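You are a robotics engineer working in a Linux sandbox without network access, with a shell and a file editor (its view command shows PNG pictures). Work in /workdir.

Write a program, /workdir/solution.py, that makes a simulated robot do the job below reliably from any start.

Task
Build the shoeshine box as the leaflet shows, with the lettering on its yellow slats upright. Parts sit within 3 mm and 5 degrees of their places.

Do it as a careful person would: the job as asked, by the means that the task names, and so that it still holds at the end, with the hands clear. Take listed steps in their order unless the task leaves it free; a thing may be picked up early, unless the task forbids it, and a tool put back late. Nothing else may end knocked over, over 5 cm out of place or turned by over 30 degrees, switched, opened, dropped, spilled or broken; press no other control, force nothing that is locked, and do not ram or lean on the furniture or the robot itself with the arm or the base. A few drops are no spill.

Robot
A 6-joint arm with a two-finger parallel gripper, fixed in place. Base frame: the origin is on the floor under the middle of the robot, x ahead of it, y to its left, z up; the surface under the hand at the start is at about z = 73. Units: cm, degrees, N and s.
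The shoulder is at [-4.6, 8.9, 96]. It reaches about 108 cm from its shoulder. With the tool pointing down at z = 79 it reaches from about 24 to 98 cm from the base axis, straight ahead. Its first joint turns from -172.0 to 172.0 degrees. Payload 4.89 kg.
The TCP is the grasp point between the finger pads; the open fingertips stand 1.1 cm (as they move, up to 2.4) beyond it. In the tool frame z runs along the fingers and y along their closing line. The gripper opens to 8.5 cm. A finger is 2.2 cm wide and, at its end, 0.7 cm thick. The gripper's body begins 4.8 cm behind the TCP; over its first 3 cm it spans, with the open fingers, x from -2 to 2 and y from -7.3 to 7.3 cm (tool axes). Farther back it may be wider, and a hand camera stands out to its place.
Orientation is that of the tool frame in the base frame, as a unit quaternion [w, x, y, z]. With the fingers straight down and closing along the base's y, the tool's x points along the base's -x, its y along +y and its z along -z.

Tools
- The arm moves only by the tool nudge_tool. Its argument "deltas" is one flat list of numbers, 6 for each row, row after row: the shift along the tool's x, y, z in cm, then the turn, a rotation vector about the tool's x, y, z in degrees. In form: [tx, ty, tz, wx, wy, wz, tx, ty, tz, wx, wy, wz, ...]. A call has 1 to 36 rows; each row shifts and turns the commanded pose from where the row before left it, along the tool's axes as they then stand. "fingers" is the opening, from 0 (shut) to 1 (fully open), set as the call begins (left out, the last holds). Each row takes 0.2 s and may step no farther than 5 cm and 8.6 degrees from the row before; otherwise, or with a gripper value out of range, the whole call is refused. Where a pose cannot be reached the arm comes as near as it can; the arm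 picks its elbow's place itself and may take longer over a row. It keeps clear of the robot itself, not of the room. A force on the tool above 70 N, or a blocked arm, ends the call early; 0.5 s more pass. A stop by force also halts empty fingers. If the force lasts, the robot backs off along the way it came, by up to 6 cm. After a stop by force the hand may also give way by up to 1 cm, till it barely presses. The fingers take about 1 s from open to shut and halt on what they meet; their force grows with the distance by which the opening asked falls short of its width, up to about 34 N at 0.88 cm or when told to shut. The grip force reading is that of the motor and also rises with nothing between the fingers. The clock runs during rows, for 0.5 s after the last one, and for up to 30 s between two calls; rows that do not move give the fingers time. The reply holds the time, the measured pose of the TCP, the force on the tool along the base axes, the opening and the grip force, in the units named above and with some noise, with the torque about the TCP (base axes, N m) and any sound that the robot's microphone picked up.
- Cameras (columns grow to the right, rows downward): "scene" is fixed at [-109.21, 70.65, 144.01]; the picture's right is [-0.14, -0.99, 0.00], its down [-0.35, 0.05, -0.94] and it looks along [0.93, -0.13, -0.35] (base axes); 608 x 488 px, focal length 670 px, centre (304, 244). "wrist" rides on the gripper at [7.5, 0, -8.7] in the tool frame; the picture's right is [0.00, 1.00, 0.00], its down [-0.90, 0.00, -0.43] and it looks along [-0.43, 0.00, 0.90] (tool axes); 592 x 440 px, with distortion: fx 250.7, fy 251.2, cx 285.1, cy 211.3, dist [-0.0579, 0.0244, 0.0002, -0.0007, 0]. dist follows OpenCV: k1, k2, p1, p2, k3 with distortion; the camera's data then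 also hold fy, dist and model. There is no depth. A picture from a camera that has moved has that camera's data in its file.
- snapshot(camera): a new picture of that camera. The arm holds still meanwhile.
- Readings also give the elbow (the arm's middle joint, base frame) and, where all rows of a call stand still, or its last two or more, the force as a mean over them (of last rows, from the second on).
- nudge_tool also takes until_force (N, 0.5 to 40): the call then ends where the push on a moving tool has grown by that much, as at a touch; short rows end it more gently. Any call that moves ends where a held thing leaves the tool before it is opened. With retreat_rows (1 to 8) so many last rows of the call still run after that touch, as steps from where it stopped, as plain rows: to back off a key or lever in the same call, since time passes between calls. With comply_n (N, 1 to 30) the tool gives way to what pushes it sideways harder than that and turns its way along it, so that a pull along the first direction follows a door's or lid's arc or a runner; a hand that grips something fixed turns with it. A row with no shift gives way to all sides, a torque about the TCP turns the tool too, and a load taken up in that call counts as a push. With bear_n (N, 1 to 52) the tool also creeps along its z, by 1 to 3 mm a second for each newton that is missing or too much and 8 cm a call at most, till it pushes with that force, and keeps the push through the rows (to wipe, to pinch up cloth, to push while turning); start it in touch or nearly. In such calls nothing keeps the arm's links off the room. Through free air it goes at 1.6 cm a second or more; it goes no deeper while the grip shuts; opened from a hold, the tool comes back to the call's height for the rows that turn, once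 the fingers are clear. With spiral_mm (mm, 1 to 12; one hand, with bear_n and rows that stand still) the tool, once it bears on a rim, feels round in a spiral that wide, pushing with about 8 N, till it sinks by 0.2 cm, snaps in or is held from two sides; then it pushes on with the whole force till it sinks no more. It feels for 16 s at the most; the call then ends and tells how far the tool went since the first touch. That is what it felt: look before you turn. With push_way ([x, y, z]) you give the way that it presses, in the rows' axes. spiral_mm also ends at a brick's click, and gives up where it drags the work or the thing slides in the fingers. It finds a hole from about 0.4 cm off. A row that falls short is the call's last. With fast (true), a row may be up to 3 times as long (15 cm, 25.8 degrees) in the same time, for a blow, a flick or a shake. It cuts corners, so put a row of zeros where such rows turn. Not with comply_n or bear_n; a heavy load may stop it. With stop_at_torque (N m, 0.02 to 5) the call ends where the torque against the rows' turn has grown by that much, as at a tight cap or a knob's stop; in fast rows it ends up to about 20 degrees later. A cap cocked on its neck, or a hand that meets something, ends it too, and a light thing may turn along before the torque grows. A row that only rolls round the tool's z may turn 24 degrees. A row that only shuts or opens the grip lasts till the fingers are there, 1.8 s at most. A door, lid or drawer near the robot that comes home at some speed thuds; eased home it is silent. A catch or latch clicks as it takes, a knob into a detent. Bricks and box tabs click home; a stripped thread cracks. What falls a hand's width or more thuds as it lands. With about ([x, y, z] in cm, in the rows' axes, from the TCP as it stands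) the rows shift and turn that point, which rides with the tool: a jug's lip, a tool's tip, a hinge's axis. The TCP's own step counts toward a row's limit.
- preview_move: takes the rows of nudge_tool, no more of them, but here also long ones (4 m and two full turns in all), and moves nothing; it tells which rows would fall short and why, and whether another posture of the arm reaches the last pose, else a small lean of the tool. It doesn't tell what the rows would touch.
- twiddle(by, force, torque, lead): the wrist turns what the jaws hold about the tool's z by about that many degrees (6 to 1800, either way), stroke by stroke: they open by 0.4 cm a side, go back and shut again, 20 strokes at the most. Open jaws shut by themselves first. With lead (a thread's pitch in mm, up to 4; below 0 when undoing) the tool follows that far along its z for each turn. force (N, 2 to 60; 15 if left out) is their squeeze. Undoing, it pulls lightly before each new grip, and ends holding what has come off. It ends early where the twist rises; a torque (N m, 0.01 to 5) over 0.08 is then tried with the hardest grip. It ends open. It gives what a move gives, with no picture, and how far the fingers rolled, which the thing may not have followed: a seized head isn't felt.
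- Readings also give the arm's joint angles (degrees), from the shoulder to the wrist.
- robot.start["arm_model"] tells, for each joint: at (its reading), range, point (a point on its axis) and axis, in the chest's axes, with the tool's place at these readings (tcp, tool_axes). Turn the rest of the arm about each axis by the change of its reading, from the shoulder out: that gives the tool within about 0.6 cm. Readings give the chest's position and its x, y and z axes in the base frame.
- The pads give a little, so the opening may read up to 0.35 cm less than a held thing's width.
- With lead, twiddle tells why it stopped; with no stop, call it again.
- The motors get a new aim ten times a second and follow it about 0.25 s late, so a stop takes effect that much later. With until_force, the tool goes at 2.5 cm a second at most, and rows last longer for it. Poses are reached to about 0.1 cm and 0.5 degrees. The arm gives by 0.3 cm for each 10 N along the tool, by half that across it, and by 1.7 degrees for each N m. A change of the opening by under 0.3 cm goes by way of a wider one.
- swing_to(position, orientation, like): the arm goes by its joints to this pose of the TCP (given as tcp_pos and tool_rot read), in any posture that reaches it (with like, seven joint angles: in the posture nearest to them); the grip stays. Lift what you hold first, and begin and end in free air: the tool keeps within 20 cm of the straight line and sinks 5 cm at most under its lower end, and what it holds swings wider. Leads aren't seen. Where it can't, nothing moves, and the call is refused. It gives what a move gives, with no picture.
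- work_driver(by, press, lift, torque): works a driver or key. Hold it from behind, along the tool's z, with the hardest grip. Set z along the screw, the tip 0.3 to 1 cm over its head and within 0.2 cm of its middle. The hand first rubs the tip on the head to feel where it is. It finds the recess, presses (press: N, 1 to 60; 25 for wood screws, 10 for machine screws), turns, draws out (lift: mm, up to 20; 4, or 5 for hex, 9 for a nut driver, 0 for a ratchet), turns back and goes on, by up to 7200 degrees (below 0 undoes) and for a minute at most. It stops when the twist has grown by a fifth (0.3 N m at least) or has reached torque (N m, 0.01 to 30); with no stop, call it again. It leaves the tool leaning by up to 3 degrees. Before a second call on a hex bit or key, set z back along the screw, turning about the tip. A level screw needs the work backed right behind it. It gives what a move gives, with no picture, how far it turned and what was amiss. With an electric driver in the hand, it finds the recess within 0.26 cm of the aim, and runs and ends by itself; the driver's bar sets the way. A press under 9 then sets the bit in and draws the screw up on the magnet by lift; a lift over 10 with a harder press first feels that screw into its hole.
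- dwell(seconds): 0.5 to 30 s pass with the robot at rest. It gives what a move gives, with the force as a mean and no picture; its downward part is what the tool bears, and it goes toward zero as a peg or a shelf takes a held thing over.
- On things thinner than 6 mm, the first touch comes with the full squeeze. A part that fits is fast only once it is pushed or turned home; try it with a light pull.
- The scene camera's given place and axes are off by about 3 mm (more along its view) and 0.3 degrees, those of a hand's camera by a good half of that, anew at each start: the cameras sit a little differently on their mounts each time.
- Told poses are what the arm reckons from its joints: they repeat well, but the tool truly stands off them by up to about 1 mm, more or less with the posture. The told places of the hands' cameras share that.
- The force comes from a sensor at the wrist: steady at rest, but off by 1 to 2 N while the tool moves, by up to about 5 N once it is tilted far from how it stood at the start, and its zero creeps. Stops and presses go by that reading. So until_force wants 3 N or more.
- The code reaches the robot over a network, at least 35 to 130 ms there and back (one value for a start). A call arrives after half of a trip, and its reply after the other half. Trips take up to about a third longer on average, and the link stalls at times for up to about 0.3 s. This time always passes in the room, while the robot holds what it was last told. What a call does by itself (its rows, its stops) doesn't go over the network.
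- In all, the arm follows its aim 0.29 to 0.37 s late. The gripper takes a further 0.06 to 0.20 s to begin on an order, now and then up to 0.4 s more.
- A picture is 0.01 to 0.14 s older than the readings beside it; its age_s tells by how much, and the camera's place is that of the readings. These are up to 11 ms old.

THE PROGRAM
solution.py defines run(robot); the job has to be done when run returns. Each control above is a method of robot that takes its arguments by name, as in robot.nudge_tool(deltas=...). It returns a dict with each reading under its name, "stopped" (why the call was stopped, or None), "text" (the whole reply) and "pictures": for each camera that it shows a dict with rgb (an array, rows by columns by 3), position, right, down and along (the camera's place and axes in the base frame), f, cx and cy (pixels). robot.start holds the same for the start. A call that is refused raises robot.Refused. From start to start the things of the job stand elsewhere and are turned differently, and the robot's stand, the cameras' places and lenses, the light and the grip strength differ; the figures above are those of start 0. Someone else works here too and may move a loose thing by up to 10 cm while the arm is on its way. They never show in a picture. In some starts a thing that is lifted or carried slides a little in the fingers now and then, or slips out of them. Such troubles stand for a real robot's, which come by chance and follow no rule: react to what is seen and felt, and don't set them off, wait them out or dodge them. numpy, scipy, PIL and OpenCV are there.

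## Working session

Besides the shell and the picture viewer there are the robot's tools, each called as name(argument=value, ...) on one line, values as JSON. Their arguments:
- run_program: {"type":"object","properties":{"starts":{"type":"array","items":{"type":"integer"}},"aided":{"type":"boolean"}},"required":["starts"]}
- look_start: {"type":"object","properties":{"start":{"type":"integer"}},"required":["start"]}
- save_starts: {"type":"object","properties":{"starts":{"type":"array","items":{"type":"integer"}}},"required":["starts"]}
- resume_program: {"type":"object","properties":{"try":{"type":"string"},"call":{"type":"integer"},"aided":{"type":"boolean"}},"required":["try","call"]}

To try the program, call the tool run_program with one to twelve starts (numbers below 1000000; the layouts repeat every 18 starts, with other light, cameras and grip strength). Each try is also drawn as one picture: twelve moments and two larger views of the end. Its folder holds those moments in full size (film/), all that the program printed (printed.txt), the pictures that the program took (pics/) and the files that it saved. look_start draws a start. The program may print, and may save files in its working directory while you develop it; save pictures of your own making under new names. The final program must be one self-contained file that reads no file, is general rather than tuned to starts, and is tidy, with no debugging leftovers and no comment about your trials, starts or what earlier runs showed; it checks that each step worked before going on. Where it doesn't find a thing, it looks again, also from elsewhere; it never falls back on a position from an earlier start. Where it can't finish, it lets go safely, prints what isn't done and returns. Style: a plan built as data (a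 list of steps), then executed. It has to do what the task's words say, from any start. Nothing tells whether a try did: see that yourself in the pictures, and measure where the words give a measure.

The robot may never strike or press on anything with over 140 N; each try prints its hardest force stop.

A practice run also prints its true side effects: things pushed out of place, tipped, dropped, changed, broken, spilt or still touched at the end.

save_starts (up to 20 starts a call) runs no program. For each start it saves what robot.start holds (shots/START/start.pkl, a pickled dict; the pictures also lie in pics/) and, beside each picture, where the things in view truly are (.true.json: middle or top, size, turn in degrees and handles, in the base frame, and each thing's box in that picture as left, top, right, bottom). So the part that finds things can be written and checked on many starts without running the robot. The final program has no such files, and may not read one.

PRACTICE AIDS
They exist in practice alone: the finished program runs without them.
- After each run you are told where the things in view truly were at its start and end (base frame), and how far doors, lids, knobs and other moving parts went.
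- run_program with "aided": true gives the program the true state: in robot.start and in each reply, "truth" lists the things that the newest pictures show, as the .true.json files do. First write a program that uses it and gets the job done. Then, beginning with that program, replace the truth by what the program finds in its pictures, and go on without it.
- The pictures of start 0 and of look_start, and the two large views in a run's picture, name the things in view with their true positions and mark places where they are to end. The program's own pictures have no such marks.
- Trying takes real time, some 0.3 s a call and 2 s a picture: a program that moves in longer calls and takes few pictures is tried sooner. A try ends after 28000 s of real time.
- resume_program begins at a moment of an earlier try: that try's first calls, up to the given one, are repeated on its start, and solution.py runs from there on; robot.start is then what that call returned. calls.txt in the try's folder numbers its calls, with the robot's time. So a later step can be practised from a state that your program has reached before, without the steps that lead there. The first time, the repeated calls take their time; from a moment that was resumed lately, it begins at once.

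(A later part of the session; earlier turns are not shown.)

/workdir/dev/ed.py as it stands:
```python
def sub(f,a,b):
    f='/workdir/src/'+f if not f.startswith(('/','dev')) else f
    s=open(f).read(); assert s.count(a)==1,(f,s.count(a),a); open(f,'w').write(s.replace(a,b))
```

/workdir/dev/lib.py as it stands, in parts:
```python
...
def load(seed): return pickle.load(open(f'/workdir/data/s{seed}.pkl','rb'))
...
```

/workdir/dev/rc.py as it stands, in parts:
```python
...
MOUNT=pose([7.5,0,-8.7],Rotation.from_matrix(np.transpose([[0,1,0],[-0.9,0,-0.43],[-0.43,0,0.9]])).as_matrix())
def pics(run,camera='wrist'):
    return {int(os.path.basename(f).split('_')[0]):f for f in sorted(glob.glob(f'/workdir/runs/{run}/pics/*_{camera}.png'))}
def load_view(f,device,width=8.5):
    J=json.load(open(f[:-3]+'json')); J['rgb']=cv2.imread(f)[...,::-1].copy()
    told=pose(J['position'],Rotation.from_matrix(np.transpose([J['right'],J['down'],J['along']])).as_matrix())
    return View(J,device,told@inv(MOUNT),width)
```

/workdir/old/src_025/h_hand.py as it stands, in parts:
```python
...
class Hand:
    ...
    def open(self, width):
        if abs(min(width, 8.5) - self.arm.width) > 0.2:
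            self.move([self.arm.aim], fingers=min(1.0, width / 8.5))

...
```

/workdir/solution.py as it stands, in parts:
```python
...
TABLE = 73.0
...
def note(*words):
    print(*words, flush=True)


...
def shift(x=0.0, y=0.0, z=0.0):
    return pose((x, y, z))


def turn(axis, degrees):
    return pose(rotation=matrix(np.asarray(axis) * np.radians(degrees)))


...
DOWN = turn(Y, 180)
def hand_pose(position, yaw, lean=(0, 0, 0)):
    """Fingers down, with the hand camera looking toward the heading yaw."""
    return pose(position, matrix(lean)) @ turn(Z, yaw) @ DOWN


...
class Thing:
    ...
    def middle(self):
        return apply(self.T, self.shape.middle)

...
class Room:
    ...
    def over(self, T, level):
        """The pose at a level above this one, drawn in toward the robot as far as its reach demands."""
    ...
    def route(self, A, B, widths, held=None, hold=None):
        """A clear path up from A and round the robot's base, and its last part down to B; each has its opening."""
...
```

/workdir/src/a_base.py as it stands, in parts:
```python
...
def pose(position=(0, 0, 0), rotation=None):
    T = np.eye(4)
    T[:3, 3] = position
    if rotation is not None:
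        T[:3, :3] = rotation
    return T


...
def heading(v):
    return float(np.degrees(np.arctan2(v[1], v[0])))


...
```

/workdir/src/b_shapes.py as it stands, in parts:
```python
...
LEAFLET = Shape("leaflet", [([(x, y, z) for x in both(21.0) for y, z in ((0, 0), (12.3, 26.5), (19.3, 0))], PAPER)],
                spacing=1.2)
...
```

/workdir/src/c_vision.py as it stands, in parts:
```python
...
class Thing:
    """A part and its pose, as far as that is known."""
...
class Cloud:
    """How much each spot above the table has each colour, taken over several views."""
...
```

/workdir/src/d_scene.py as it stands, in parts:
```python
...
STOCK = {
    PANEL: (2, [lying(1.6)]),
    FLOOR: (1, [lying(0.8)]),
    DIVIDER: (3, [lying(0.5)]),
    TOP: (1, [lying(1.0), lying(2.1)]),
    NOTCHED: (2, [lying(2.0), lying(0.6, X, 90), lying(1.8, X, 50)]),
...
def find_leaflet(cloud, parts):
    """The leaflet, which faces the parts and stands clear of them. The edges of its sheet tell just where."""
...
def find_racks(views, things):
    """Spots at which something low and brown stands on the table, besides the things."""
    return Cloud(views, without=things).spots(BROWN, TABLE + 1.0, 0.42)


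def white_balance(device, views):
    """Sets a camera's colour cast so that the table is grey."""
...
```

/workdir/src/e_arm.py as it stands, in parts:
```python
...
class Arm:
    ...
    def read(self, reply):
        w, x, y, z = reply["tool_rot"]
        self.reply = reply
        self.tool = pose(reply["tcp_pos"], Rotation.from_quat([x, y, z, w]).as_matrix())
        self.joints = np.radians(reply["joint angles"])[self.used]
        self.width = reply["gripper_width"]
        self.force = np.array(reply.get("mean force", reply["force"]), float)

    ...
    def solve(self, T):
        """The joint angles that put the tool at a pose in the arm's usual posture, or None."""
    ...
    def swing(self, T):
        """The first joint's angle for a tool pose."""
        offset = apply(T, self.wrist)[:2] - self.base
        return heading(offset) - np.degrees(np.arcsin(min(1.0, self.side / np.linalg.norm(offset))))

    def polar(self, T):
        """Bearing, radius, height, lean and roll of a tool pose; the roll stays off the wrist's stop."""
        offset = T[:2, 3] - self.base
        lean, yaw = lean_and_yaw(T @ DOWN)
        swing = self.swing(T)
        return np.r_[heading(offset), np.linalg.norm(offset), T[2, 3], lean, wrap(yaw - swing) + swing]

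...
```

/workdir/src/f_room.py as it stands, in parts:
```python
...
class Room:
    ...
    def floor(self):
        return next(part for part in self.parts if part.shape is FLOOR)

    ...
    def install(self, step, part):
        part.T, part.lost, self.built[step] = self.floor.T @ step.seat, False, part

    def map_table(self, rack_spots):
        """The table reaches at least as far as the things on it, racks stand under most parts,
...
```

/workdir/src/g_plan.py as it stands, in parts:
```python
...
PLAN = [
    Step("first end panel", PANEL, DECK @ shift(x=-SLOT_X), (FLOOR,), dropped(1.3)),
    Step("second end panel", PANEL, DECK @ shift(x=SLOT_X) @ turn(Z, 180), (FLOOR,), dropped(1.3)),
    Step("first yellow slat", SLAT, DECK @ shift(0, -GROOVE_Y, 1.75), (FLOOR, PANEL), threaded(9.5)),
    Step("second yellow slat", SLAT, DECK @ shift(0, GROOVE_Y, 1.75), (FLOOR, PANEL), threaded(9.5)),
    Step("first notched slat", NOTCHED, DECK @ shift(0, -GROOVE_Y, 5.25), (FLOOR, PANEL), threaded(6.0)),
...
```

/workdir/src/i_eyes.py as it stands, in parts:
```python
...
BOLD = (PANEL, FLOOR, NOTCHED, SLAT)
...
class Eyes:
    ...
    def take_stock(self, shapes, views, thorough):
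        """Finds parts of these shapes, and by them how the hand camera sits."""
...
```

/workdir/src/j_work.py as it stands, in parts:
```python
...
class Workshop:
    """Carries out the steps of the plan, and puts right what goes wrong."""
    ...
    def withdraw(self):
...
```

View /workdir/v/letters.png

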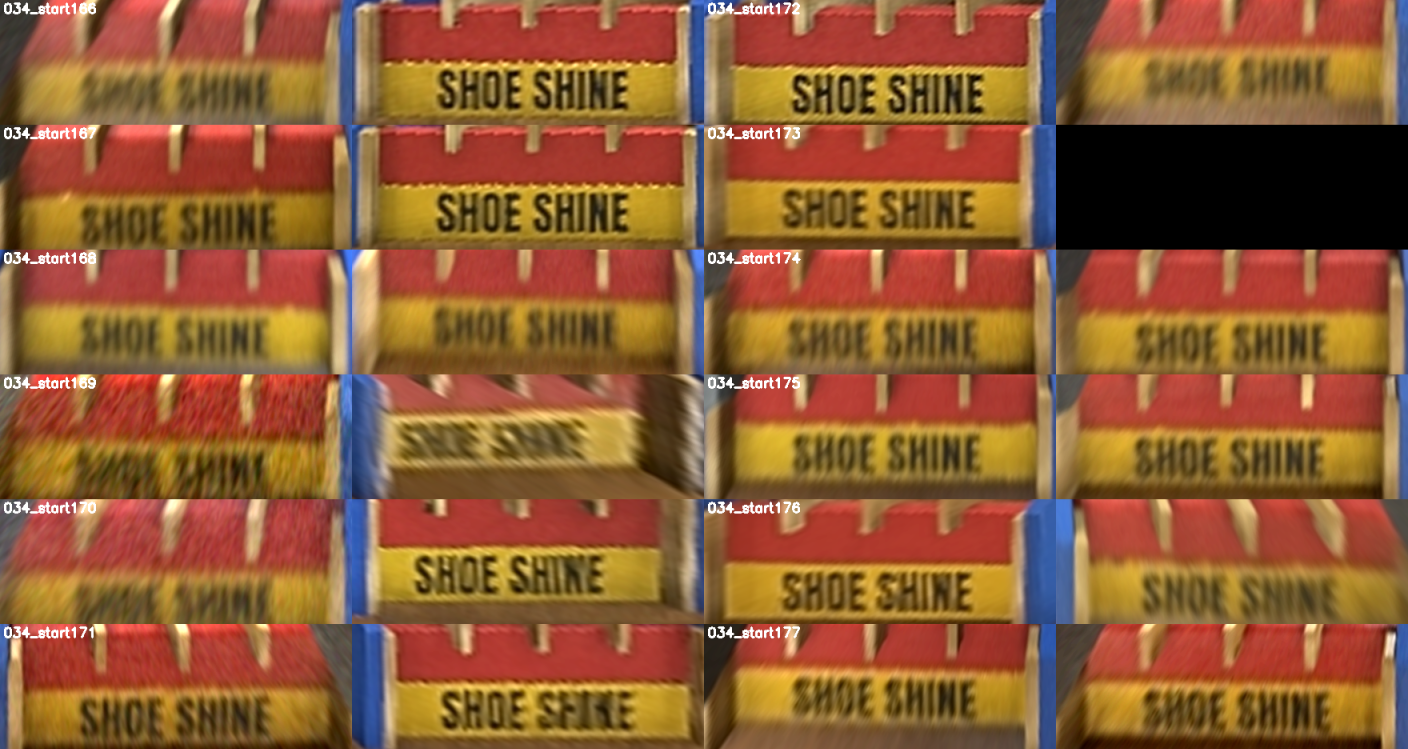

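```bash
cd /workdir; sed -n 195,272p src/f_room.py; grep -n "def tour" -B2 -A32 src/*.py | cut -d- -f3- ; grep -n "def withdraw" -A28 src/j_work.py; grep -n "^def run" -A45 src/j_work.py; cat /tmp/s163.py
```

```text
                                                     for thing in self.things])], 19.0)
        racked = [part.middle + 0.7 * (part.corners - part.middle) for part in self.loose
                  if part.shape not in (SLAT, NOTCHED) and tilt(part.T) < 18
                  and part.T[2, 3] > TABLE + 0.9 * (part.shape is TOP)]
        self.racks = covered([spot[None] for spot in rack_spots] + racked, 0.5)

    def clearance(self, without):
        """A map of how far it is to the next thing, rack or edge of the table."""
        taken = covered([thing.corners for thing in self.things if thing not in without])
        return ndimage.distance_transform_edt(self.table & ~self.racks & ~taken) * CELL

    def hand_fits(self, tool, width, margin, without=()):
        hand = Thing(hand_shape(width), tool)
        return (hand.corners[:, 2].min() > TABLE + 0.07 and look_up(self.indoors, hand.corners).all()
                and all(separation(hand, thing, margin) >= margin for thing in self.things if thing not in without))

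    def load_fits(self, shape, T, margin, without=()):
        load = Thing(shape, T)
        return (look_up(self.indoors, load.corners).all()
                and all(separation(load, thing, margin) >= margin for thing in self.things if thing not in without))

    def posture(self, tool, without=()):
        """Joint angles for a tool pose at which the arm's links are clear of everything, or None."""
        joints = self.arm.solve(tool)
        if joints is not None:
            middles, radii = self.arm.body(joints)
            if (middles[:, 2] - radii).min() > TABLE + 3 and all(
                    (thing.distance(middles) > radii + 1.0).all() for thing in self.things if thing not in without):
                return joints

    def passable(self, path, width, margin, held=None, hold=None, without=(), height=-1.0):
        """Whether the hand, with a held thing at a pose in the tool frame, can run along a path."""
        last, without = None, [held, *without]
        for tool in path:
            lowest = apply(tool @ hold, held.shape.corners)[:, 2].min() if held else tool[2, 3] - 2
            if lowest < TABLE + height or not self.hand_fits(tool, width, margin, without):
                return False
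            if held and not self.load_fits(held.shape, tool @ hold, 1.4 * margin, without):
                return False
            joints = self.posture(tool, without)
            if joints is None or (last is not None and np.abs(joints - last).max() > 1.0):
                return False
            last = joints
        return True

    def over(self, T, level):
        """The pose at a level above this one, drawn in toward the robot as far as its reach demands."""
        state = self.arm.polar(T)
        state[2] = max(level, state[2])
        for _ in range(20):
            if self.arm.solve(self.arm.from_polar(state)) is not None:
                break
            state[1] += 1.5 * np.sign(55 - state[1])
        return self.arm.from_polar(state)

    def route(self, A, B, widths, held=None, hold=None):
        """A clear path up from A and round the robot's base, and its last part down to B; each has its opening."""
        arm, (first, last) = self.arm, widths
        distance, angle = gap(A, B)
        if distance < 12 and angle < 30 and all(
                self.passable([A] + arm.line(A, B, 1.5), width, 0.8, held, hold, height=2.5) for width in widths):
            return [], arm.line(A, B)
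        movers = [Thing(hand_shape(first), A)] + ([Thing(held.shape, A @ hold)] if held else [])
        beside = [thing for thing in self.things if any(separation(mover, thing, 0.3) < 0.3 for mover in movers)]
        top = max(A[2, 3], B[2, 3])
        for inward, level in itertools.product((None, 55), top + np.arange(0, max(9, 121 - top), 3.0)):
            a, b = self.over(A, level), self.over(B, level)
            stops = [a, b]
            if inward:
                stops[1:1] = [arm.from_polar(np.r_[p[0], inward, p[2:]]) for p in map(arm.polar, stops)]
            across = [a] + [T for here, there in zip(stops, stops[1:]) for T in arm.arc(here, there)]
            up, down = arm.line(A, a), [b] + arm.line(b, B)
            if (self.passable(across, first, 2.2, held, hold, height=5.0)
                    and self.passable(up, first, 0.1, held, hold, beside)
                    and self.passable(down, last, 0.1, held, hold)):
                return up + across, down
        raise Trouble("there is no clear way")
        return [self.look(), self.look("scene")]

src/i_eyes.py:41:    def tour(self, poses):
        """Views from as many of the poses as the arm can get to."""
        arm, hand, views = self.arm, self.hand, []
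        load = (hand.held, hand.grip.hold) if hand.held else ()
        hang = arm.tool[2, 3] - hand.held.corners[:, 2].min() if load else 0.0
        for wish in poses:
            for T in [self.room.over(wish, wish[2, 3] + hang + extra) for extra in (0, 5, 10)]:
                if self.room.passable([T], arm.width if load else 8.5, 2.2, *load):
                    across, down = self.room.route(arm.aim, T, (arm.width, arm.width if load else 8.5), *load)
                    if not hand.move(across + down + [T]):
                        raise Trouble("the arm was stopped on its way")
                    if not load:
                        hand.open_to(8.5)
                    arm.trim()
                    views.append(self.look())
                    views[-1].clear = views[-1].clear_of(load[:1])
                    break
        return views

    def sweep(self, stations):
        return self.tour([self.arm.from_polar([bearing, radius, TABLE + 31, 0, 0, 0, bearing + roll])
                          for bearing, radius, roll in stations])

    def circle(self, point, radius=6.0, height=22.0):
        """Views of a point from four sides."""
        swing = self.arm.swing(hand_pose(point, 0))
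        rolls = np.array([-135, -45, 45, 135]) * (-1 if self.arm.polar(self.arm.aim)[6] > swing else 1)
        return self.tour([pose([*point[:2], TABLE + height]) @ turn(Z, swing + roll) @ shift(x=-radius) @ DOWN
                          for roll in rolls])

    def survey(self):
        """Finds all things, and learns how the cameras sit and where the table is free."""
        room, wrist, scene, views = self.room, self.cameras["wrist"], self.cameras["scene"], []
256:    def withdraw(self):
257-        try:
258-            if self.hand.held or self.arm.tool[2, 3] < TABLE + 20:
259-                self.let_go()
260-            self.hand.travel(self.room.over(self.arm.aim, TABLE + 32))
261-        except Exception as trouble:
262-            note(trouble)
263-
264-
265-def run(robot):
266-    shop = Workshop(robot)
267-    try:
268-        shop.eyes.survey()
269-        for steps, inspected in STAGES:
270-            if not shop.finish(steps, inspected):
271-                break
272-    except Exception as trouble:
273-        note(trouble)
274-    shop.withdraw()
275-    undone = [step.name for step in PLAN if step not in shop.room.built]
276-    note("Not done: " + ", ".join(undone) if undone else "The shoeshine box is built.")
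265:def run(robot):
266-    shop = Workshop(robot)
267-    try:
268-        shop.eyes.survey()
269-        for steps, inspected in STAGES:
270-            if not shop.finish(steps, inspected):
271-                break
272-    except Exception as trouble:
273-        note(trouble)
274-    shop.withdraw()
275-    undone = [step.name for step in PLAN if step not in shop.room.built]
276-    note("Not done: " + ", ".join(undone) if undone else "The shoeshine box is built.")
exec(open('/workdir/dev/rc.py').read())
run='032_start163'; P=pics(run); S=pics(run,'scene')
start=pickle.load(open('/workdir/shots/'+sorted(os.listdir('/workdir/shots'))[0]+'/start.pkl','rb'))
robot=types.SimpleNamespace(start=start,Refused=Exception)
shop=Workshop(robot); room,e,arm=shop.room,shop.eyes,shop.arm; cam=e.cameras['wrist']
def show(tag,T,shape): print(tag,apply(T,shape.middle).round(2),round(heading(T[:3,0]),1),'up',T[2,:3].round(2))
if not os.path.exists('/tmp/s163.pkl'):
    first=min(k for k in S if k>0); views=[load_view(P[k],cam) for k in sorted(P) if 0<k<first][:11]
    white_balance(cam,views); e.take_stock(BOLD,views,False)
    room.leaflet=find_leaflet(Cloud(views),room.things); e.take_stock(STOCK,views,False)
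    cam.belief=cam.mount,certainty(0.02,0.1,lever=32*Z); room.map_table(find_racks(views,room.things))
    if (room.floor.T[:3,0]@[1,0,0])>0: room.floor.T=room.floor.T@turn(Z,180)
    for st in PLAN[:8]: room.install(st,next(q for q in room.loose if q.shape is st.shape))
    d=next(q for q in room.loose if q.shape is DIVIDER); d.lost=True
    vs=[load_view(P[k],cam) for k in (419,421,423,425)]; e.review(vs,np.array([51,43,74.]),NEARBY,0.45)
    pickle.dump(([(p.T,p.lost) for p in room.parts],room.leaflet.T,room.table,room.racks,cam.mount,cam.balance,{s.name:room.parts.index(p) for s,p in room.built.items()}),open('/tmp/s163.pkl','wb'))
parts,L,room.table,room.racks,cam.mount,cam.balance,built=pickle.load(open('/tmp/s163.pkl','rb'))
for p,(T,lost) in zip(room.parts,parts): p.T,p.lost=T,lost
room.leaflet=Thing(LEAFLET,L); room.built={s:room.parts[built[s.name]] for s in PLAN if s.name in built}
d=next(q for q in room.loose if q.shape is DIVIDER); show('divider',d.T,DIVIDER)
```

```bash
cd /workdir; ls runs/034_start173/pics | tail -8; ls runs/034_start173/film; grep -n "173" -A22 dev/end034.txt | head -60; for f in $(ls runs/034_start173/pics/*wrist*.json | tail -3); do echo $f; cat $f | tr -d ' \n' | cut -c1-420; echo; done
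```

```text
479_wrist.json
479_wrist.png
480_scene.json
480_scene.png
482_wrist.json
482_wrist.png
483_scene.json
483_scene.png
00_0s.png
01_109s.png
02_173s.png
03_239s.png
04_367s.png
05_446s.png
06_549s.png
07_656s.png
08_746s.png
09_801s.png
10_843s.png
11_856s.png
8:034_start173 45.7 32.4 -147|P 36.8 26.6 81.4 33;P 54.6 38.2 81.3 -147;N 49.1 27.3 79.8 33;Y 42.5 37.5 76.3 33;N 42.5 37.5 79.8 -147;D 41.6 29.6 78.7 -147;D 50.0 35.1 78.7 -147;D 45.8 32.5 78.7 -147;T 45.7 32.4 88.8 33;S 51.2 36.0 89.6 33;H 40.1 28.8 89.9 33
9-034_start174 43.7 40.2 55|P 37.6 31.5 81.4 55;P 49.8 49.0 81.3 -125;Y 48.7 36.9 76.3 55;N 48.7 36.8 79.8 -125;D 40.9 36.2 78.7 -125;D 46.6 44.4 78.7 -125;D 43.7 40.2 78.7 -125;T 43.7 40.3 88.8 -125;S 47.5 45.7 89.6 55;H 39.9 34.8 89.9 56
10-034_start175 43.4 48.3 -28|P 52.9 43.3 81.4 152;P 34.1 53.3 81.3 -28;Y 46.4 53.6 76.3 -28;N 46.4 53.6 79.8 152;Y 40.7 42.9 76.3 152;N 40.7 42.9 79.8 152;D 48.0 45.9 78.7 -28;D 39.1 50.5 78.7 -28;D 43.5 48.1 78.7 -28;T 43.5 48.3 88.8 -28;S 37.7 51.4 89.6 152;H 49.4 45.2 89.9 152
11-034_start176 43.8 42.2 -152|P 34.4 37.3 81.3 28;P 53.2 47.1 81.4 -152;Y 46.6 36.9 76.3 -152;N 46.6 36.9 79.8 -153;Y 41.1 47.6 76.3 28;N 41.1 47.6 79.8 27;D 39.5 39.9 78.7 -153;D 48.3 44.6 78.7 -153;D 43.9 42.2 78.7 -153;T 43.8 42.2 88.8 -152;S 49.7 45.3 89.6 27;H 37.9 39.2 89.9 28
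12-034_start177 40.3 55.0 -37|P 48.7 48.6 81.4 143;P 31.9 61.5 81.3 -37;Y 43.9 59.9 76.3 143;N 36.6 50.3 79.8 -37;N 43.9 59.9 79.8 -37;D 44.2 52.2 78.7 -37;D 36.2 58.2 78.7 143;D 40.2 55.1 78.7 143;T 40.4 55.1 88.8 -37;S 35.1 59.1 89.6 143;H 45.7 51.1 89.9 143
runs/034_start173/pics/471_wrist.json
{"position":[57.18,39.81,104.45],"right":[0.5464,-0.8376,0.0017],"down":[-0.7631,-0.497,0.413],"along":[-0.3451,-0.2269,-0.9107],"f":250.7,"cx":285.1,"cy":211.3,"fy":251.2,"dist":[-0.0579,0.0244,0.0002,-0.0007,0],"model":"radial","age_s":0.047}

runs/034_start173/pics/479_wrist.json
{"position":[57.16,39.97,100.48],"right":[0.5389,-0.8421,0.0182],"down":[-0.774,-0.4866,0.4051],"along":[-0.3322,-0.2324,-0.9141],"f":250.7,"cx":285.1,"cy":211.3,"fy":251.2,"dist":[-0.0579,0.0244,0.0002,-0.0007,0],"model":"radial","age_s":0.033}

runs/034_start173/pics/482_wrist.json
{"position":[57.15,39.96,100.49],"right":[0.539,-0.8421,0.0162],"down":[-0.7731,-0.4871,0.4062],"along":[-0.3342,-0.2315,-0.9136],"f":250.7,"cx":285.1,"cy":211.3,"fy":251.2,"dist":[-0.0579,0.0244,0.0002,-0.0007,0],"model":"radial","age_s":0.019}
```

```bash
cd /workdir; cat dev/rc.py; sed -n 130,276p src/j_work.py; grep -n "def travel" -A22 src/*.py | cut -d- -f3-; grep -n "def polar" -A42 src/*.py | cut -d- -f3-; grep -n "def solve" -A32 src/*.py | cut -d- -f3-
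```

```text
# views from a clean run's pictures: lib
import sys,glob,json,os,time,pickle,types
for f in sorted(glob.glob('/workdir/src/*.py')): exec(compile(open(f).read(),f,'exec'))
np.set_printoptions(precision=2,suppress=True,linewidth=200)
MOUNT=pose([7.5,0,-8.7],Rotation.from_matrix(np.transpose([[0,1,0],[-0.9,0,-0.43],[-0.43,0,0.9]])).as_matrix())
def pics(run,camera='wrist'):
    return {int(os.path.basename(f).split('_')[0]):f for f in sorted(glob.glob(f'/workdir/runs/{run}/pics/*_{camera}.png'))}
def load_view(f,device,width=8.5):
    J=json.load(open(f[:-3]+'json')); J['rgb']=cv2.imread(f)[...,::-1].copy()
    told=pose(J['position'],Rotation.from_matrix(np.transpose([J['right'],J['down'],J['along']])).as_matrix())
    return View(J,device,told@inv(MOUNT),width)
        """Holds the part above a pose on the box, and measures both; gives the views."""
        room, hand, eyes = self.room, self.hand, self.eyes
        for _ in range(3):
            tool = raised(room.floor.T @ goal, height) @ inv(hand.grip.hold)
            hand.travel(tool)
            views = eyes.look_twice()
            eyes.check_load(views)
            if not eyes.check_box(views):
                eyes.search(FLOOR)
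            elif gap(tool, raised(room.floor.T @ goal, height) @ inv(hand.grip.hold))[0] < 1.5:
                return views
        raise Trouble("the box and the part do not keep still")

    def insert(self, step):
        """Brings the held part into its seat and lets go of it."""
        arm, room, hand, eyes, part = self.arm, self.room, self.hand, self.eyes, self.hand.held
        for offset in OFFSETS:
            flip = next((flip for flip in part.shape.flips
                         if can_seat(room, step, part, hand.grip.hold @ flip, hand.grip.width - 0.2, 0.55)), None)
            if flip is None:
                raise Trouble(f"the {part.shape.name} cannot reach its seat as it is held")
            hand.grip.hold, self.origins = hand.grip.hold @ flip, [origin @ flip for origin in self.origins]
            views = self.hover(step.seat @ step.way[0], HOVER)
            seat = eyes.seat(step, views[:1]) @ shift(*offset)
            entry, *way, goal = (seat @ T @ inv(hand.grip.hold) for T in step.way + [np.eye(4)])
            if hand.align(entry, apply(hand.grip.hold, [0, 0, part.shape.corners[:, 2].min()])):
                fix = arm.aim @ inv(entry)
                if all(hand.creep(fix @ T, 0.25, 12.0) for T in way):
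                    hand.press(goal)
                    hand.go(raised(arm.aim, 0.3))
                    eyes.check_load(eyes.look_twice())
                    if np.abs(apply(part.T - seat, part.shape.corners)[:, 2]).max() < 0.55:
                        break
            hand.go(raised(arm.aim, max(0.0, (entry - arm.aim)[2, 3]) + 1.0), 0.5)
        else:
            raise Trouble(f"the {part.shape.name} does not go into its seat")
        if step.play is not None:
            hand.centre(seat, step.play)
        hand.release()
        part.T = seat
        views = eyes.look_twice()
        eyes.check_box(views)
        if not (eyes.sits(step, part, views) or eyes.sits(step, part, eyes.circle(part.middle, 9.0, 25.0))):
            part.lost = True
            raise Trouble(f"the {part.shape.name} does not sit in its place")
        room.install(step, part)

    def do(self, job):
        try:
            if job.grip:
                self.pick(job.thing, job.grip)
            getattr(self, job.action)(*job.given)
        except Trouble:
            if not job.thing.lost:
                self.room.failed.append(job.grip)
            raise

    def let_go(self):
        """Frees the hand: a held part goes back, or to the free table, or else straight down."""
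        arm, room, hand, part = self.arm, self.room, self.hand, self.hand.held
        if not part:
            hand.back_off()
        for origin in self.origins + [None]:
            try:
                if hand.held and (goal := parking(room, part, hand.grip) if origin is None else origin) is not None:
                    self.set_down(goal)
            except Trouble as trouble:
                note(trouble)
        if hand.held:
            hand.creep(raised(arm.aim, TABLE - part.corners[:, 2].min() - 0.3), 0.3, 4.0)
            part.lost = True
            hand.release()

    def doubt(self, step):
        """Has the parts for a step that seems impossible searched for afresh; gives the place to look at first."""
        wanted = [part for part in self.room.loose if part.shape is step.shape and part is not self.hand.held]
        for part in wanted:
            part.lost = True
        return (wanted + [self.room.floor])[0].middle

    def carry_out(self, step):
        """Works till a step is done; tells whether it is."""
        room, patience, scene = self.room, 12, None
        for _ in range(24):
            if step in room.built or patience <= 0:
                break
            job = None
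            try:
                if scene is not None:
                    self.let_go()
                self.eyes.search(step.shape, scene)
                scene = None
                if seated := [part for part in room.loose if in_seat(room, step, part)]:
                    room.install(step, seated[0])
                else:
                    self.do(job := next_job(room, step))
            except Exception as trouble:
                note(f"{step.name}: {trouble}")
                patience, scene = (patience - 1, self.arm.tool[:3, 3]) if job else (patience - 3, self.doubt(step))
        return step in room.built

    def inspect(self, steps):
        """Looks at the box from all sides; parts of these steps that are out of place count as loose again."""
        room, eyes = self.room, self.eyes
        views = eyes.circle(room.floor.middle, 13.0, 25.0) + [eyes.look("scene")]
        if not eyes.check_box(views):
            eyes.search(FLOOR)
            return False
        for step in steps:
            if eyes.sits(step, part := room.built[step], views):
                room.install(step, part)
            else:
                note(f"{step.name}: it is not in its place")
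                part.lost = (eyes.rating(part, views, room.things, 15) or 0.0) < SURE[part.shape]
                del room.built[step]
        return all(step in room.built for step in steps)

    def finish(self, steps, inspected):
        """Carries out steps, and again those that an inspection finds wanting; tells whether the work can go on."""
        for _ in range(3):
            if not all(self.carry_out(step) for step in steps):
                return False
            if self.inspect(inspected):
                break
        return True

    def withdraw(self):
        try:
            if self.hand.held or self.arm.tool[2, 3] < TABLE + 20:
                self.let_go()
            self.hand.travel(self.room.over(self.arm.aim, TABLE + 32))
        except Exception as trouble:
            note(trouble)


def run(robot):
    shop = Workshop(robot)
    try:
        shop.eyes.survey()
        for steps, inspected in STAGES:
            if not shop.finish(steps, inspected):
                break
    except Exception as trouble:
        note(trouble)
    shop.withdraw()
    undone = [step.name for step in PLAN if step not in shop.room.built]
    note("Not done: " + ", ".join(undone) if undone else "The shoeshine box is built.")
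src/h_hand.py:39:    def travel(self, T, opening=8.5):
        """Goes to a pose by a clear way, and feels its way down to it."""
        arm = self.arm
        load = (self.held, self.grip.hold) if self.held else ()
        across, down = self.room.route(arm.aim, T, (arm.width, arm.width if load else opening), *load)
        if not self.move(across):
            raise Trouble("the arm was stopped on its way")
        if not load:
            self.open_to(opening)
        if not self.move(down + [T], until_force=9.0):
            raise Trouble("the hand met something on its way")
        arm.trim()

    def align(self, T, point):
        """Brings a point that rides with the tool to where it is at the pose T, as seen from above."""
        arm = self.arm
        arrived = self.move(arm.line(arm.aim, T, 0.5) + [T], until_force=6.0)
        for _ in range(3):
            miss = apply(T, point) - apply(arm.tool, point)
            if arrived and np.linalg.norm(miss[:2]) > 0.05:
                self.move([pose(0.8 * miss) @ arm.aim] * 2)
        return arrived

src/e_arm.py:82:    def polar(self, T):
        """Bearing, radius, height, lean and roll of a tool pose; the roll stays off the wrist's stop."""
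        offset = T[:2, 3] - self.base
        lean, yaw = lean_and_yaw(T @ DOWN)
        swing = self.swing(T)
        return np.r_[heading(offset), np.linalg.norm(offset), T[2, 3], lean, wrap(yaw - swing) + swing]

    def from_polar(self, state):
        bearing, radius, height = np.radians(state[0]), state[1], state[2]
        xy = self.base + radius * np.array([np.cos(bearing), np.sin(bearing)])
        return hand_pose([*xy, height], state[6], state[3:6])

    def arc(self, A, B):
        """Poses from A to B that go round the robot's base."""
        a, b = self.polar(A), self.polar(B)
        length = np.hypot(np.radians(b[0] - a[0]) * max(a[1], b[1]), np.linalg.norm((b - a)[1:3]))
        angle = np.hypot(b[6] - a[6], np.degrees(np.linalg.norm((b - a)[3:6])))
        n = int(max(length / 3.5, angle / 7.0)) + 1
        return [self.from_polar(a + (b - a) * k / n) for k in range(1, n + 1)]

    @staticmethod
    def line(A, B, step=3.0):
        distance, angle = gap(A, B)
        n = int(max(distance / step, angle / (2.0 * step))) + 1
        way, spin = B[:3, 3] - A[:3, 3], rotvec(inv(A) @ B)
        return [pose(A[:3, 3] + way * k / n, A[:3, :3] @ matrix(spin * k / n)) for k in range(1, n + 1)]

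    def follow(self, path, **options):
        """Runs through the poses; tells whether the last one was reached without a stop."""
        self.stop = ""
        for first in range(0, len(path), 36):
            poses = [self.aim] + path[first:first + 36]
            steps = [inv(here) @ there for here, there in zip(poses, poses[1:])]
            rows = [float(value) for step in steps for value in (*step[:3, 3], *np.degrees(rotvec(step)))]
            try:
                self.read(self.robot.nudge_tool(deltas=rows, **options))
            except self.robot.Refused as refusal:
                raise Trouble(f"a move was refused: {refusal}") from refusal
            self.aim, self.stop = poses[-1], self.reply["stopped"] or "leant on" * ("leant on" in self.reply["text"])
            distance, angle = gap(self.tool, self.aim)
            if "row's line" in self.stop:
                poses = [T for here, there in zip(poses, poses[1:]) for T in self.line(here, there, 0.04)]
                self.aim = min(poses, key=lambda T: np.dot(gap(T, self.tool), (1.0, 0.02)))
src/e_arm.py:52:    def solve(self, T):
        """The joint angles that put the tool at a pose in the arm's usual posture, or None."""
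        swing, roll = self.swing(T) - self.swing(self.home), self.polar(T)[6] - self.polar(self.home)[6]
        joints = self.zero + np.radians([swing, 0, 0, 0, 0, swing - roll])
        for _ in range(14):
            links = np.array(self.chain(joints))
            reached = links[-1] @ self.home
            miss = np.r_[T[:3, 3] - reached[:3, 3], 30 * cv2.Rodrigues(T[:3, :3] @ reached[:3, :3].T)[0].ravel()]
            if np.abs(miss).max() < 0.05:
                joints[5] = np.radians(wrap(np.degrees(joints[5])))
                low, high = np.degrees([joints - self.limits[:, 0], self.limits[:, 1] - joints])
                return joints if (low > [3, 3, 10, 3, 190, 3]).all() and (high > [3, 3, 7, 3, 12, 3]).all() else None
            axes = np.einsum("nij,nj->ni", links[:, :3, :3], self.axes)
            pivots = np.einsum("nij,nj->ni", links[:, :3, :3], self.pivots) + links[:, :3, 3]
            rates = np.c_[np.cross(axes, reached[:3, 3] - pivots), 30 * axes].T
            step = np.linalg.solve(rates.T @ rates + 0.5 * np.eye(6), rates.T @ miss)
            joints = joints + step / max(1.0, np.abs(step).max() / 0.5)
        return None

    def body(self, joints):
        """The middles and radii of the balls that fill the arm."""
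        links = self.chain(joints)
        return (np.vstack([apply(links[link], middles) for link, middles, _ in self.balls]),
                np.concatenate([np.full(len(middles), radius) for _, middles, radius in self.balls]))

    def swing(self, T):
        """The first joint's angle for a tool pose."""
        offset = apply(T, self.wrist)[:2] - self.base
        return heading(offset) - np.degrees(np.arcsin(min(1.0, self.side / np.linalg.norm(offset))))

    def polar(self, T):
        """Bearing, radius, height, lean and roll of a tool pose; the roll stays off the wrist's stop."""
        offset = T[:2, 3] - self.base
```

```bash
cd /workdir; cat > /tmp/s173.py <<'E'
exec(open('/workdir/dev/rc.py').read())
run='034_start173'; P=pics(run); S=pics(run,'scene')
start=pickle.load(open('/workdir/shots/'+sorted(os.listdir('/workdir/shots'))[0]+'/start.pkl','rb'))
robot=types.SimpleNamespace(start=start,Refused=Exception)
shop=Workshop(robot); room,e,arm=shop.room,shop.eyes,shop.arm; cam=e.cameras['wrist']
if not os.path.exists('/tmp/s173.pkl'):
    first=min(k for k in S if k>0); views=[load_view(P[k],cam) for k in sorted(P) if 0<k<first][:11]
    white_balance(cam,views); e.take_stock(BOLD,views,False)
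    room.leaflet=find_leaflet(Cloud(views),room.things); e.take_stock(STOCK,views,False)
    room.map_table(find_racks(views,room.things))
    pickle.dump(([(p.T,p.lost) for p in room.parts],room.leaflet.T,room.table,room.racks,room.indoors),open('/tmp/s173.pkl','wb'))
parts,L,room.table,room.racks,room.indoors=pickle.load(open('/tmp/s173.pkl','rb'))
for p,(T,lost) in zip(room.parts,parts): p.T,p.lost=T,lost
room.leaflet=Thing(LEAFLET,L)
print(room.floor.middle, heading(room.floor.T[:3,0]))
for st in PLAN: room.install(st,next(q for q in room.loose if q.shape is st.shape))
for k in sorted(P)[-6:]:
    v=load_view(P[k],cam); J=json.load(open(P[k][:-3]+'json'))
    told=pose(J['position'],Rotation.from_matrix(np.transpose([J['right'],J['down'],J['along']])).as_matrix())
    A=told@inv(MOUNT); print(k,A[:3,3],arm.polar(A),arm.swing(A), None if arm.solve(A) is None else np.degrees(arm.solve(A)))
print('limits',np.degrees(arm.limits).T)
E
python /tmp/s173.py; grep -n "def back_off" -A16 src/h_hand.py; grep -n "def release" -A20 src/h_hand.py
```

```text
[45.75 32.38 73.8 ] 32.95091283661799
457 [42.09 60.26 87.42] [ 59.11  70.23  87.42  -0.01   0.01   0.   134.85] 48.07694261321532 [ 48.09  35.71  82.95 118.04  89.92 -86.76]
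460 [42.11 60.08 81.54] [ 59.02  70.08  81.54  -0.01   0.01   0.   134.85] 47.968684386667555 [ 47.98  39.77  85.84 124.97  89.94 -86.87]
466 [42.08 60.08 82.53] [ 59.03  70.07  82.53  -0.01   0.01   0.   134.85] 47.97800324040462 [ 47.99  39.    85.49 123.82  89.93 -86.86]
471 [51.05 35.8  95.6 ] [  38.49   57.52   95.6     0.01   -0.02    0.   -146.88] 24.98566536379829 [ 25.    14.19 102.51 117.85  89.94 171.88]
479 [51.14 35.93 91.57] [  38.53   57.67   91.57    0.     -0.03    0.   -147.37] 25.455286891682306 None
482 [51.11 35.92 91.59] [  38.55   57.65   91.59    0.     -0.03    0.   -147.36] 25.42056328257319 None
limits [[-170.  -95.    2.  -66. -170. -175.]
 [ 170.  112.  164.  273.  170.  175.]]
110:    def back_off(self):
111-        arm = self.arm
112-        for T in (arm.aim @ shift(z=-6), arm.aim @ shift(z=-4), raised(arm.aim, 3)):
113-            if arm.solve(T) is not None:
114-                self.go(T, 1.5)
115-                break
104:    def release(self, spread=0.9):
105-        """Opens the fingers and draws them back."""
106-        self.held = None
107-        self.open_to(self.arm.width + spread)
108-        self.back_off()
109-
110-    def back_off(self):
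111-        arm = self.arm
112-        for T in (arm.aim @ shift(z=-6), arm.aim @ shift(z=-4), raised(arm.aim, 3)):
113-            if arm.solve(T) is not None:
114-                self.go(T, 1.5)
115-                break
```

```bash
cd /workdir; sed -n 1,52p src/e_arm.py; python - <<'E'
import pickle,os
s=pickle.load(open('/workdir/shots/'+sorted(os.listdir('/workdir/shots'))[0]+'/start.pkl','rb'))
print({k:(v if k not in('pictures','arm_model','text') else '...') for k,v in s.items()})
print([ (j['at'],j['range']) for j in s['arm_model']['joints']] if isinstance(s['arm_model'],dict) and 'joints' in s['arm_model'] else s['arm_model'])
E
grep -n "solve(" src/*.py
```

```text
# ---------------------------------------------------------------- the arm

class Arm:
    """Moves the tool by rows and keeps the newest readings."""

    def __init__(self, robot):
        self.robot = robot
        model = robot.start["arm_model"]
        self.used = [i for i, axis in enumerate(model["axis"]) if np.any(axis)]
        chest = pose(robot.start["chest position"], np.transpose(robot.start["chest axes"]))
        self.axes = unit(np.array(model["axis"])[self.used] @ chest[:3, :3].T)
        self.pivots = apply(chest, np.array(model["point"])[self.used])
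        self.zero = np.radians(model["at"])[self.used]
        self.limits = np.radians(model["range"])[self.used]
        tool = Rotation.from_matrix(np.transpose(model["tool_axes"])).as_matrix()
        self.home = chest @ pose(model["tcp"], tool)
        self.base = self.pivots[0, :2]
        wrist = self.pivots[4] + self.axes[4] * ((self.pivots[5] - self.pivots[4]) @ self.axes[4])
        self.wrist, self.side = apply(inv(self.home), wrist), (wrist - self.pivots[0]) @ self.axes[1]
        self.balls = self.link_balls(wrist)
        self.read(robot.start)
        self.aim, self.stop = self.tool.copy(), ""

    def read(self, reply):
        w, x, y, z = reply["tool_rot"]
        self.reply = reply
        self.tool = pose(reply["tcp_pos"], Rotation.from_quat([x, y, z, w]).as_matrix())
        self.joints = np.radians(reply["joint angles"])[self.used]
        self.width = reply["gripper_width"]
        self.force = np.array(reply.get("mean force", reply["force"]), float)

    def link_balls(self, third):
        """Balls that fill the arm's links, as (link, middle, radius)."""
        _, shoulder, elbow, first, second, flange = self.pivots
        side = self.axes[1] * ((shoulder - elbow) @ self.axes[1])
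        rods = [(1, shoulder, elbow + side, 6.0), (2, elbow, first, 4.8), (2, first, second, 4.6),
                (2, first - 3 * self.axes[3], first + 3 * self.axes[3], 6.3),
                (4, second - 3 * unit(third - second), third, 4.4), (4, third - 3 * unit(flange - third), flange, 4.2)]
        return [(link, np.linspace(a, b, int(np.linalg.norm(b - a) / 4) + 2), radius) for link, a, b, radius in rods]

    def chain(self, joints):
        """The pose that each link has moved by, from the shoulder out."""
        links, T = [], np.eye(4)
        for axis, pivot, angle in zip(self.axes, self.pivots, joints - self.zero):
            R = matrix(axis * angle)
            T = T @ pose(pivot - R @ pivot, R)
            links.append(T)
        return links

    def solve(self, T):
{'stopped': None, 'text': '...', 'time': 0.0, 'tcp_pos': [27.76, 46.82, 102.78], 'tool_rot': [-0.001, 0.0, 1.0, 0.0], 'force': [0.0, 0.0, 0.0], 'ft_torque': [0.0, 0.0, 0.0], 'gripper_width': 8.53, 'gripper_force': 0.0, 'joint angles': [50.0, 3.2, 0.0, 103.8, 106.9, 89.9, 50.0], 'elbow': [6.99, 2.3, 138.39], 'chest position': [0.03, -0.0, 96.01], 'chest axes': [[1.0, 0.0, 0.0], [0.0, 1.0, 0.0], [0.0, 0.0, 1.0]], 'pictures': '...', 'arm_model': '...'}
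{'at': [49.98, 3.2, 0.0, 103.79, 106.94, 89.91, 49.97], 'range': [[-170.0, 170.0], [-95.0, 112.0], [0.0, 0.0], [2.0, 164.0], [-66.0, 273.0], [-170.0, 170.0], [-175.0, 175.0]], 'point': [[6.0, 0.0, 0.0], [-4.57, 8.88, 0.0], [-4.57, 8.88, 0.0], [6.99, 2.27, 42.43], [31.1, 30.97, 30.98], [21.37, 39.14, 30.98], [27.79, 46.8, 20.98]], 'axis': [[0.0, 0.0, 1.0], [-0.7658, 0.6431, 0.0], [0.0, 0.0, 0.0], [-0.7658, 0.6431, 0.0], [0.7658, -0.6431, 0.0], [-0.6431, -0.7658, 0.0008], [-0.0018, 0.0004, -1.0]], 'slides': [False, False, False, False, False, False, False], 'tcp': [27.76, 46.81, 6.77], 'tool_axes': [[-1.0, -0.0002, 0.0018], [-0.0002, 1.0, 0.0004], [-0.0018, 0.0004, -1.0]]}
src/c_vision.py:264:            step = np.linalg.solve(normal, push)
src/e_arm.py:52:    def solve(self, T):
src/e_arm.py:67:            step = np.linalg.solve(rates.T @ rates + 0.5 * np.eye(6), rates.T @ miss)
src/f_room.py:218:        joints = self.arm.solve(tool)
src/f_room.py:245:            if self.arm.solve(self.arm.from_polar(state)) is not None:
src/h_hand.py:113:            if arm.solve(T) is not None:
src/j_work.py:52:        hand.go(next(T for T in (raised(arm.aim, up) for up in (6, 4.5, 3.5, 0)) if arm.solve(T) is not None), 1.0)
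```

```bash
cd /workdir; python - <<'E'
exec(open('dev/ed.py').read())
sub('e_arm.py','''                low, high = np.degrees([joints - self.limits[:, 0], self.limits[:, 1] - joints])
                return joints if (low > [3, 3, 10, 3, 190, 3]).all() and (high > [3, 3, 7, 3, 12, 3]).all() else None
''','''                return joints if self.allowed(joints) else None
''')
sub('e_arm.py','''    def solve(self, T):
''','''    def allowed(self, joints):
        """Whether joint angles keep off their stops; a joint that stands nearer to one already may stay that near."""
        low, high = self.limits.T
        return ((joints > np.clip(self.joints - 0.02, low, low + np.radians([3, 3, 10, 3, 190, 3])))
                & (joints < np.clip(self.joints + 0.02, high - np.radians([3, 3, 7, 3, 12, 3]), high))).all()

    def solve(self, T):
''')
sub('j_work.py','''    def withdraw(self):
        try:
''','''    def withdraw(self):
        """Takes the empty hand up and away from the work."""
        try:
''')
sub('j_work.py','''TABLE + 32))
        except Exception as trouble:
            note(trouble)
''','''TABLE + 32))
        except Exception as trouble:
            note(f"The hand is not withdrawn: {trouble}")
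''')
E
cat >> /tmp/s173.py <<'E'
arm.aim=arm.tool=A; arm.width=5.5
for j6 in (50,172.78):
    arm.joints=np.radians([25.4,15,106,121,89.9,j6])
    print(j6,'solve',arm.solve(A) is not None,'back',arm.solve(A@shift(z=-6)) is not None)
    B=A@shift(z=-6)
    for goal in [room.over(B,TABLE+32)]+[pose([*room.floor.middle[:2],TABLE+25])@turn(Z,arm.swing(hand_pose(room.floor.middle,0))+r)@shift(x=-13)@DOWN for r in (-135,-45,45,135)]:
        try: print('  route',[len(p) for p in room.route(B,goal,(5.5,8.5))])
        except Trouble as t: print('  ',t)
E
python /tmp/s173.py | tail -14; cat src/*.py > solution.py; diff <(cat old/src_034/*.py) solution.py; awk 'length>120' solution.py | wc -l; python -m pyflakes solution.py; python -c "import solution"; md5sum solution.py; rm -rf old/src_035; cp -r src old/src_035
```

```text
limits [[-170.  -95.    2.  -66. -170. -175.]
 [ 170.  112.  164.  273.  170.  175.]]
50 solve False back False
   there is no clear way
   there is no clear way
   there is no clear way
   there is no clear way
   there is no clear way
172.78 solve True back True
  route [0, 3]
  route [8, 2]
  route [21, 2]
  route [33, 2]
  route [46, 2]
938a939,944
>     def allowed(self, joints):
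>         """Whether joint angles keep off their stops; a joint that stands nearer to one already may stay that near."""
>         low, high = self.limits.T
>         return ((joints > np.clip(self.joints - 0.02, low, low + np.radians([3, 3, 10, 3, 190, 3])))
>                 & (joints < np.clip(self.joints + 0.02, high - np.radians([3, 3, 7, 3, 12, 3]), high))).all()
> 
949,950c955
<                 low, high = np.degrees([joints - self.limits[:, 0], self.limits[:, 1] - joints])
<                 return joints if (low > [3, 3, 10, 3, 190, 3]).all() and (high > [3, 3, 7, 3, 12, 3]).all() else None
---
>                 return joints if self.allowed(joints) else None
2329a2335
>         """Takes the empty hand up and away from the work."""
2335c2341
<             note(trouble)
---
>             note(f"The hand is not withdrawn: {trouble}")
0
d25577e3d5fd6d9faee81d02adae8522  solution.py
python3.13: No module named pyflakes
```

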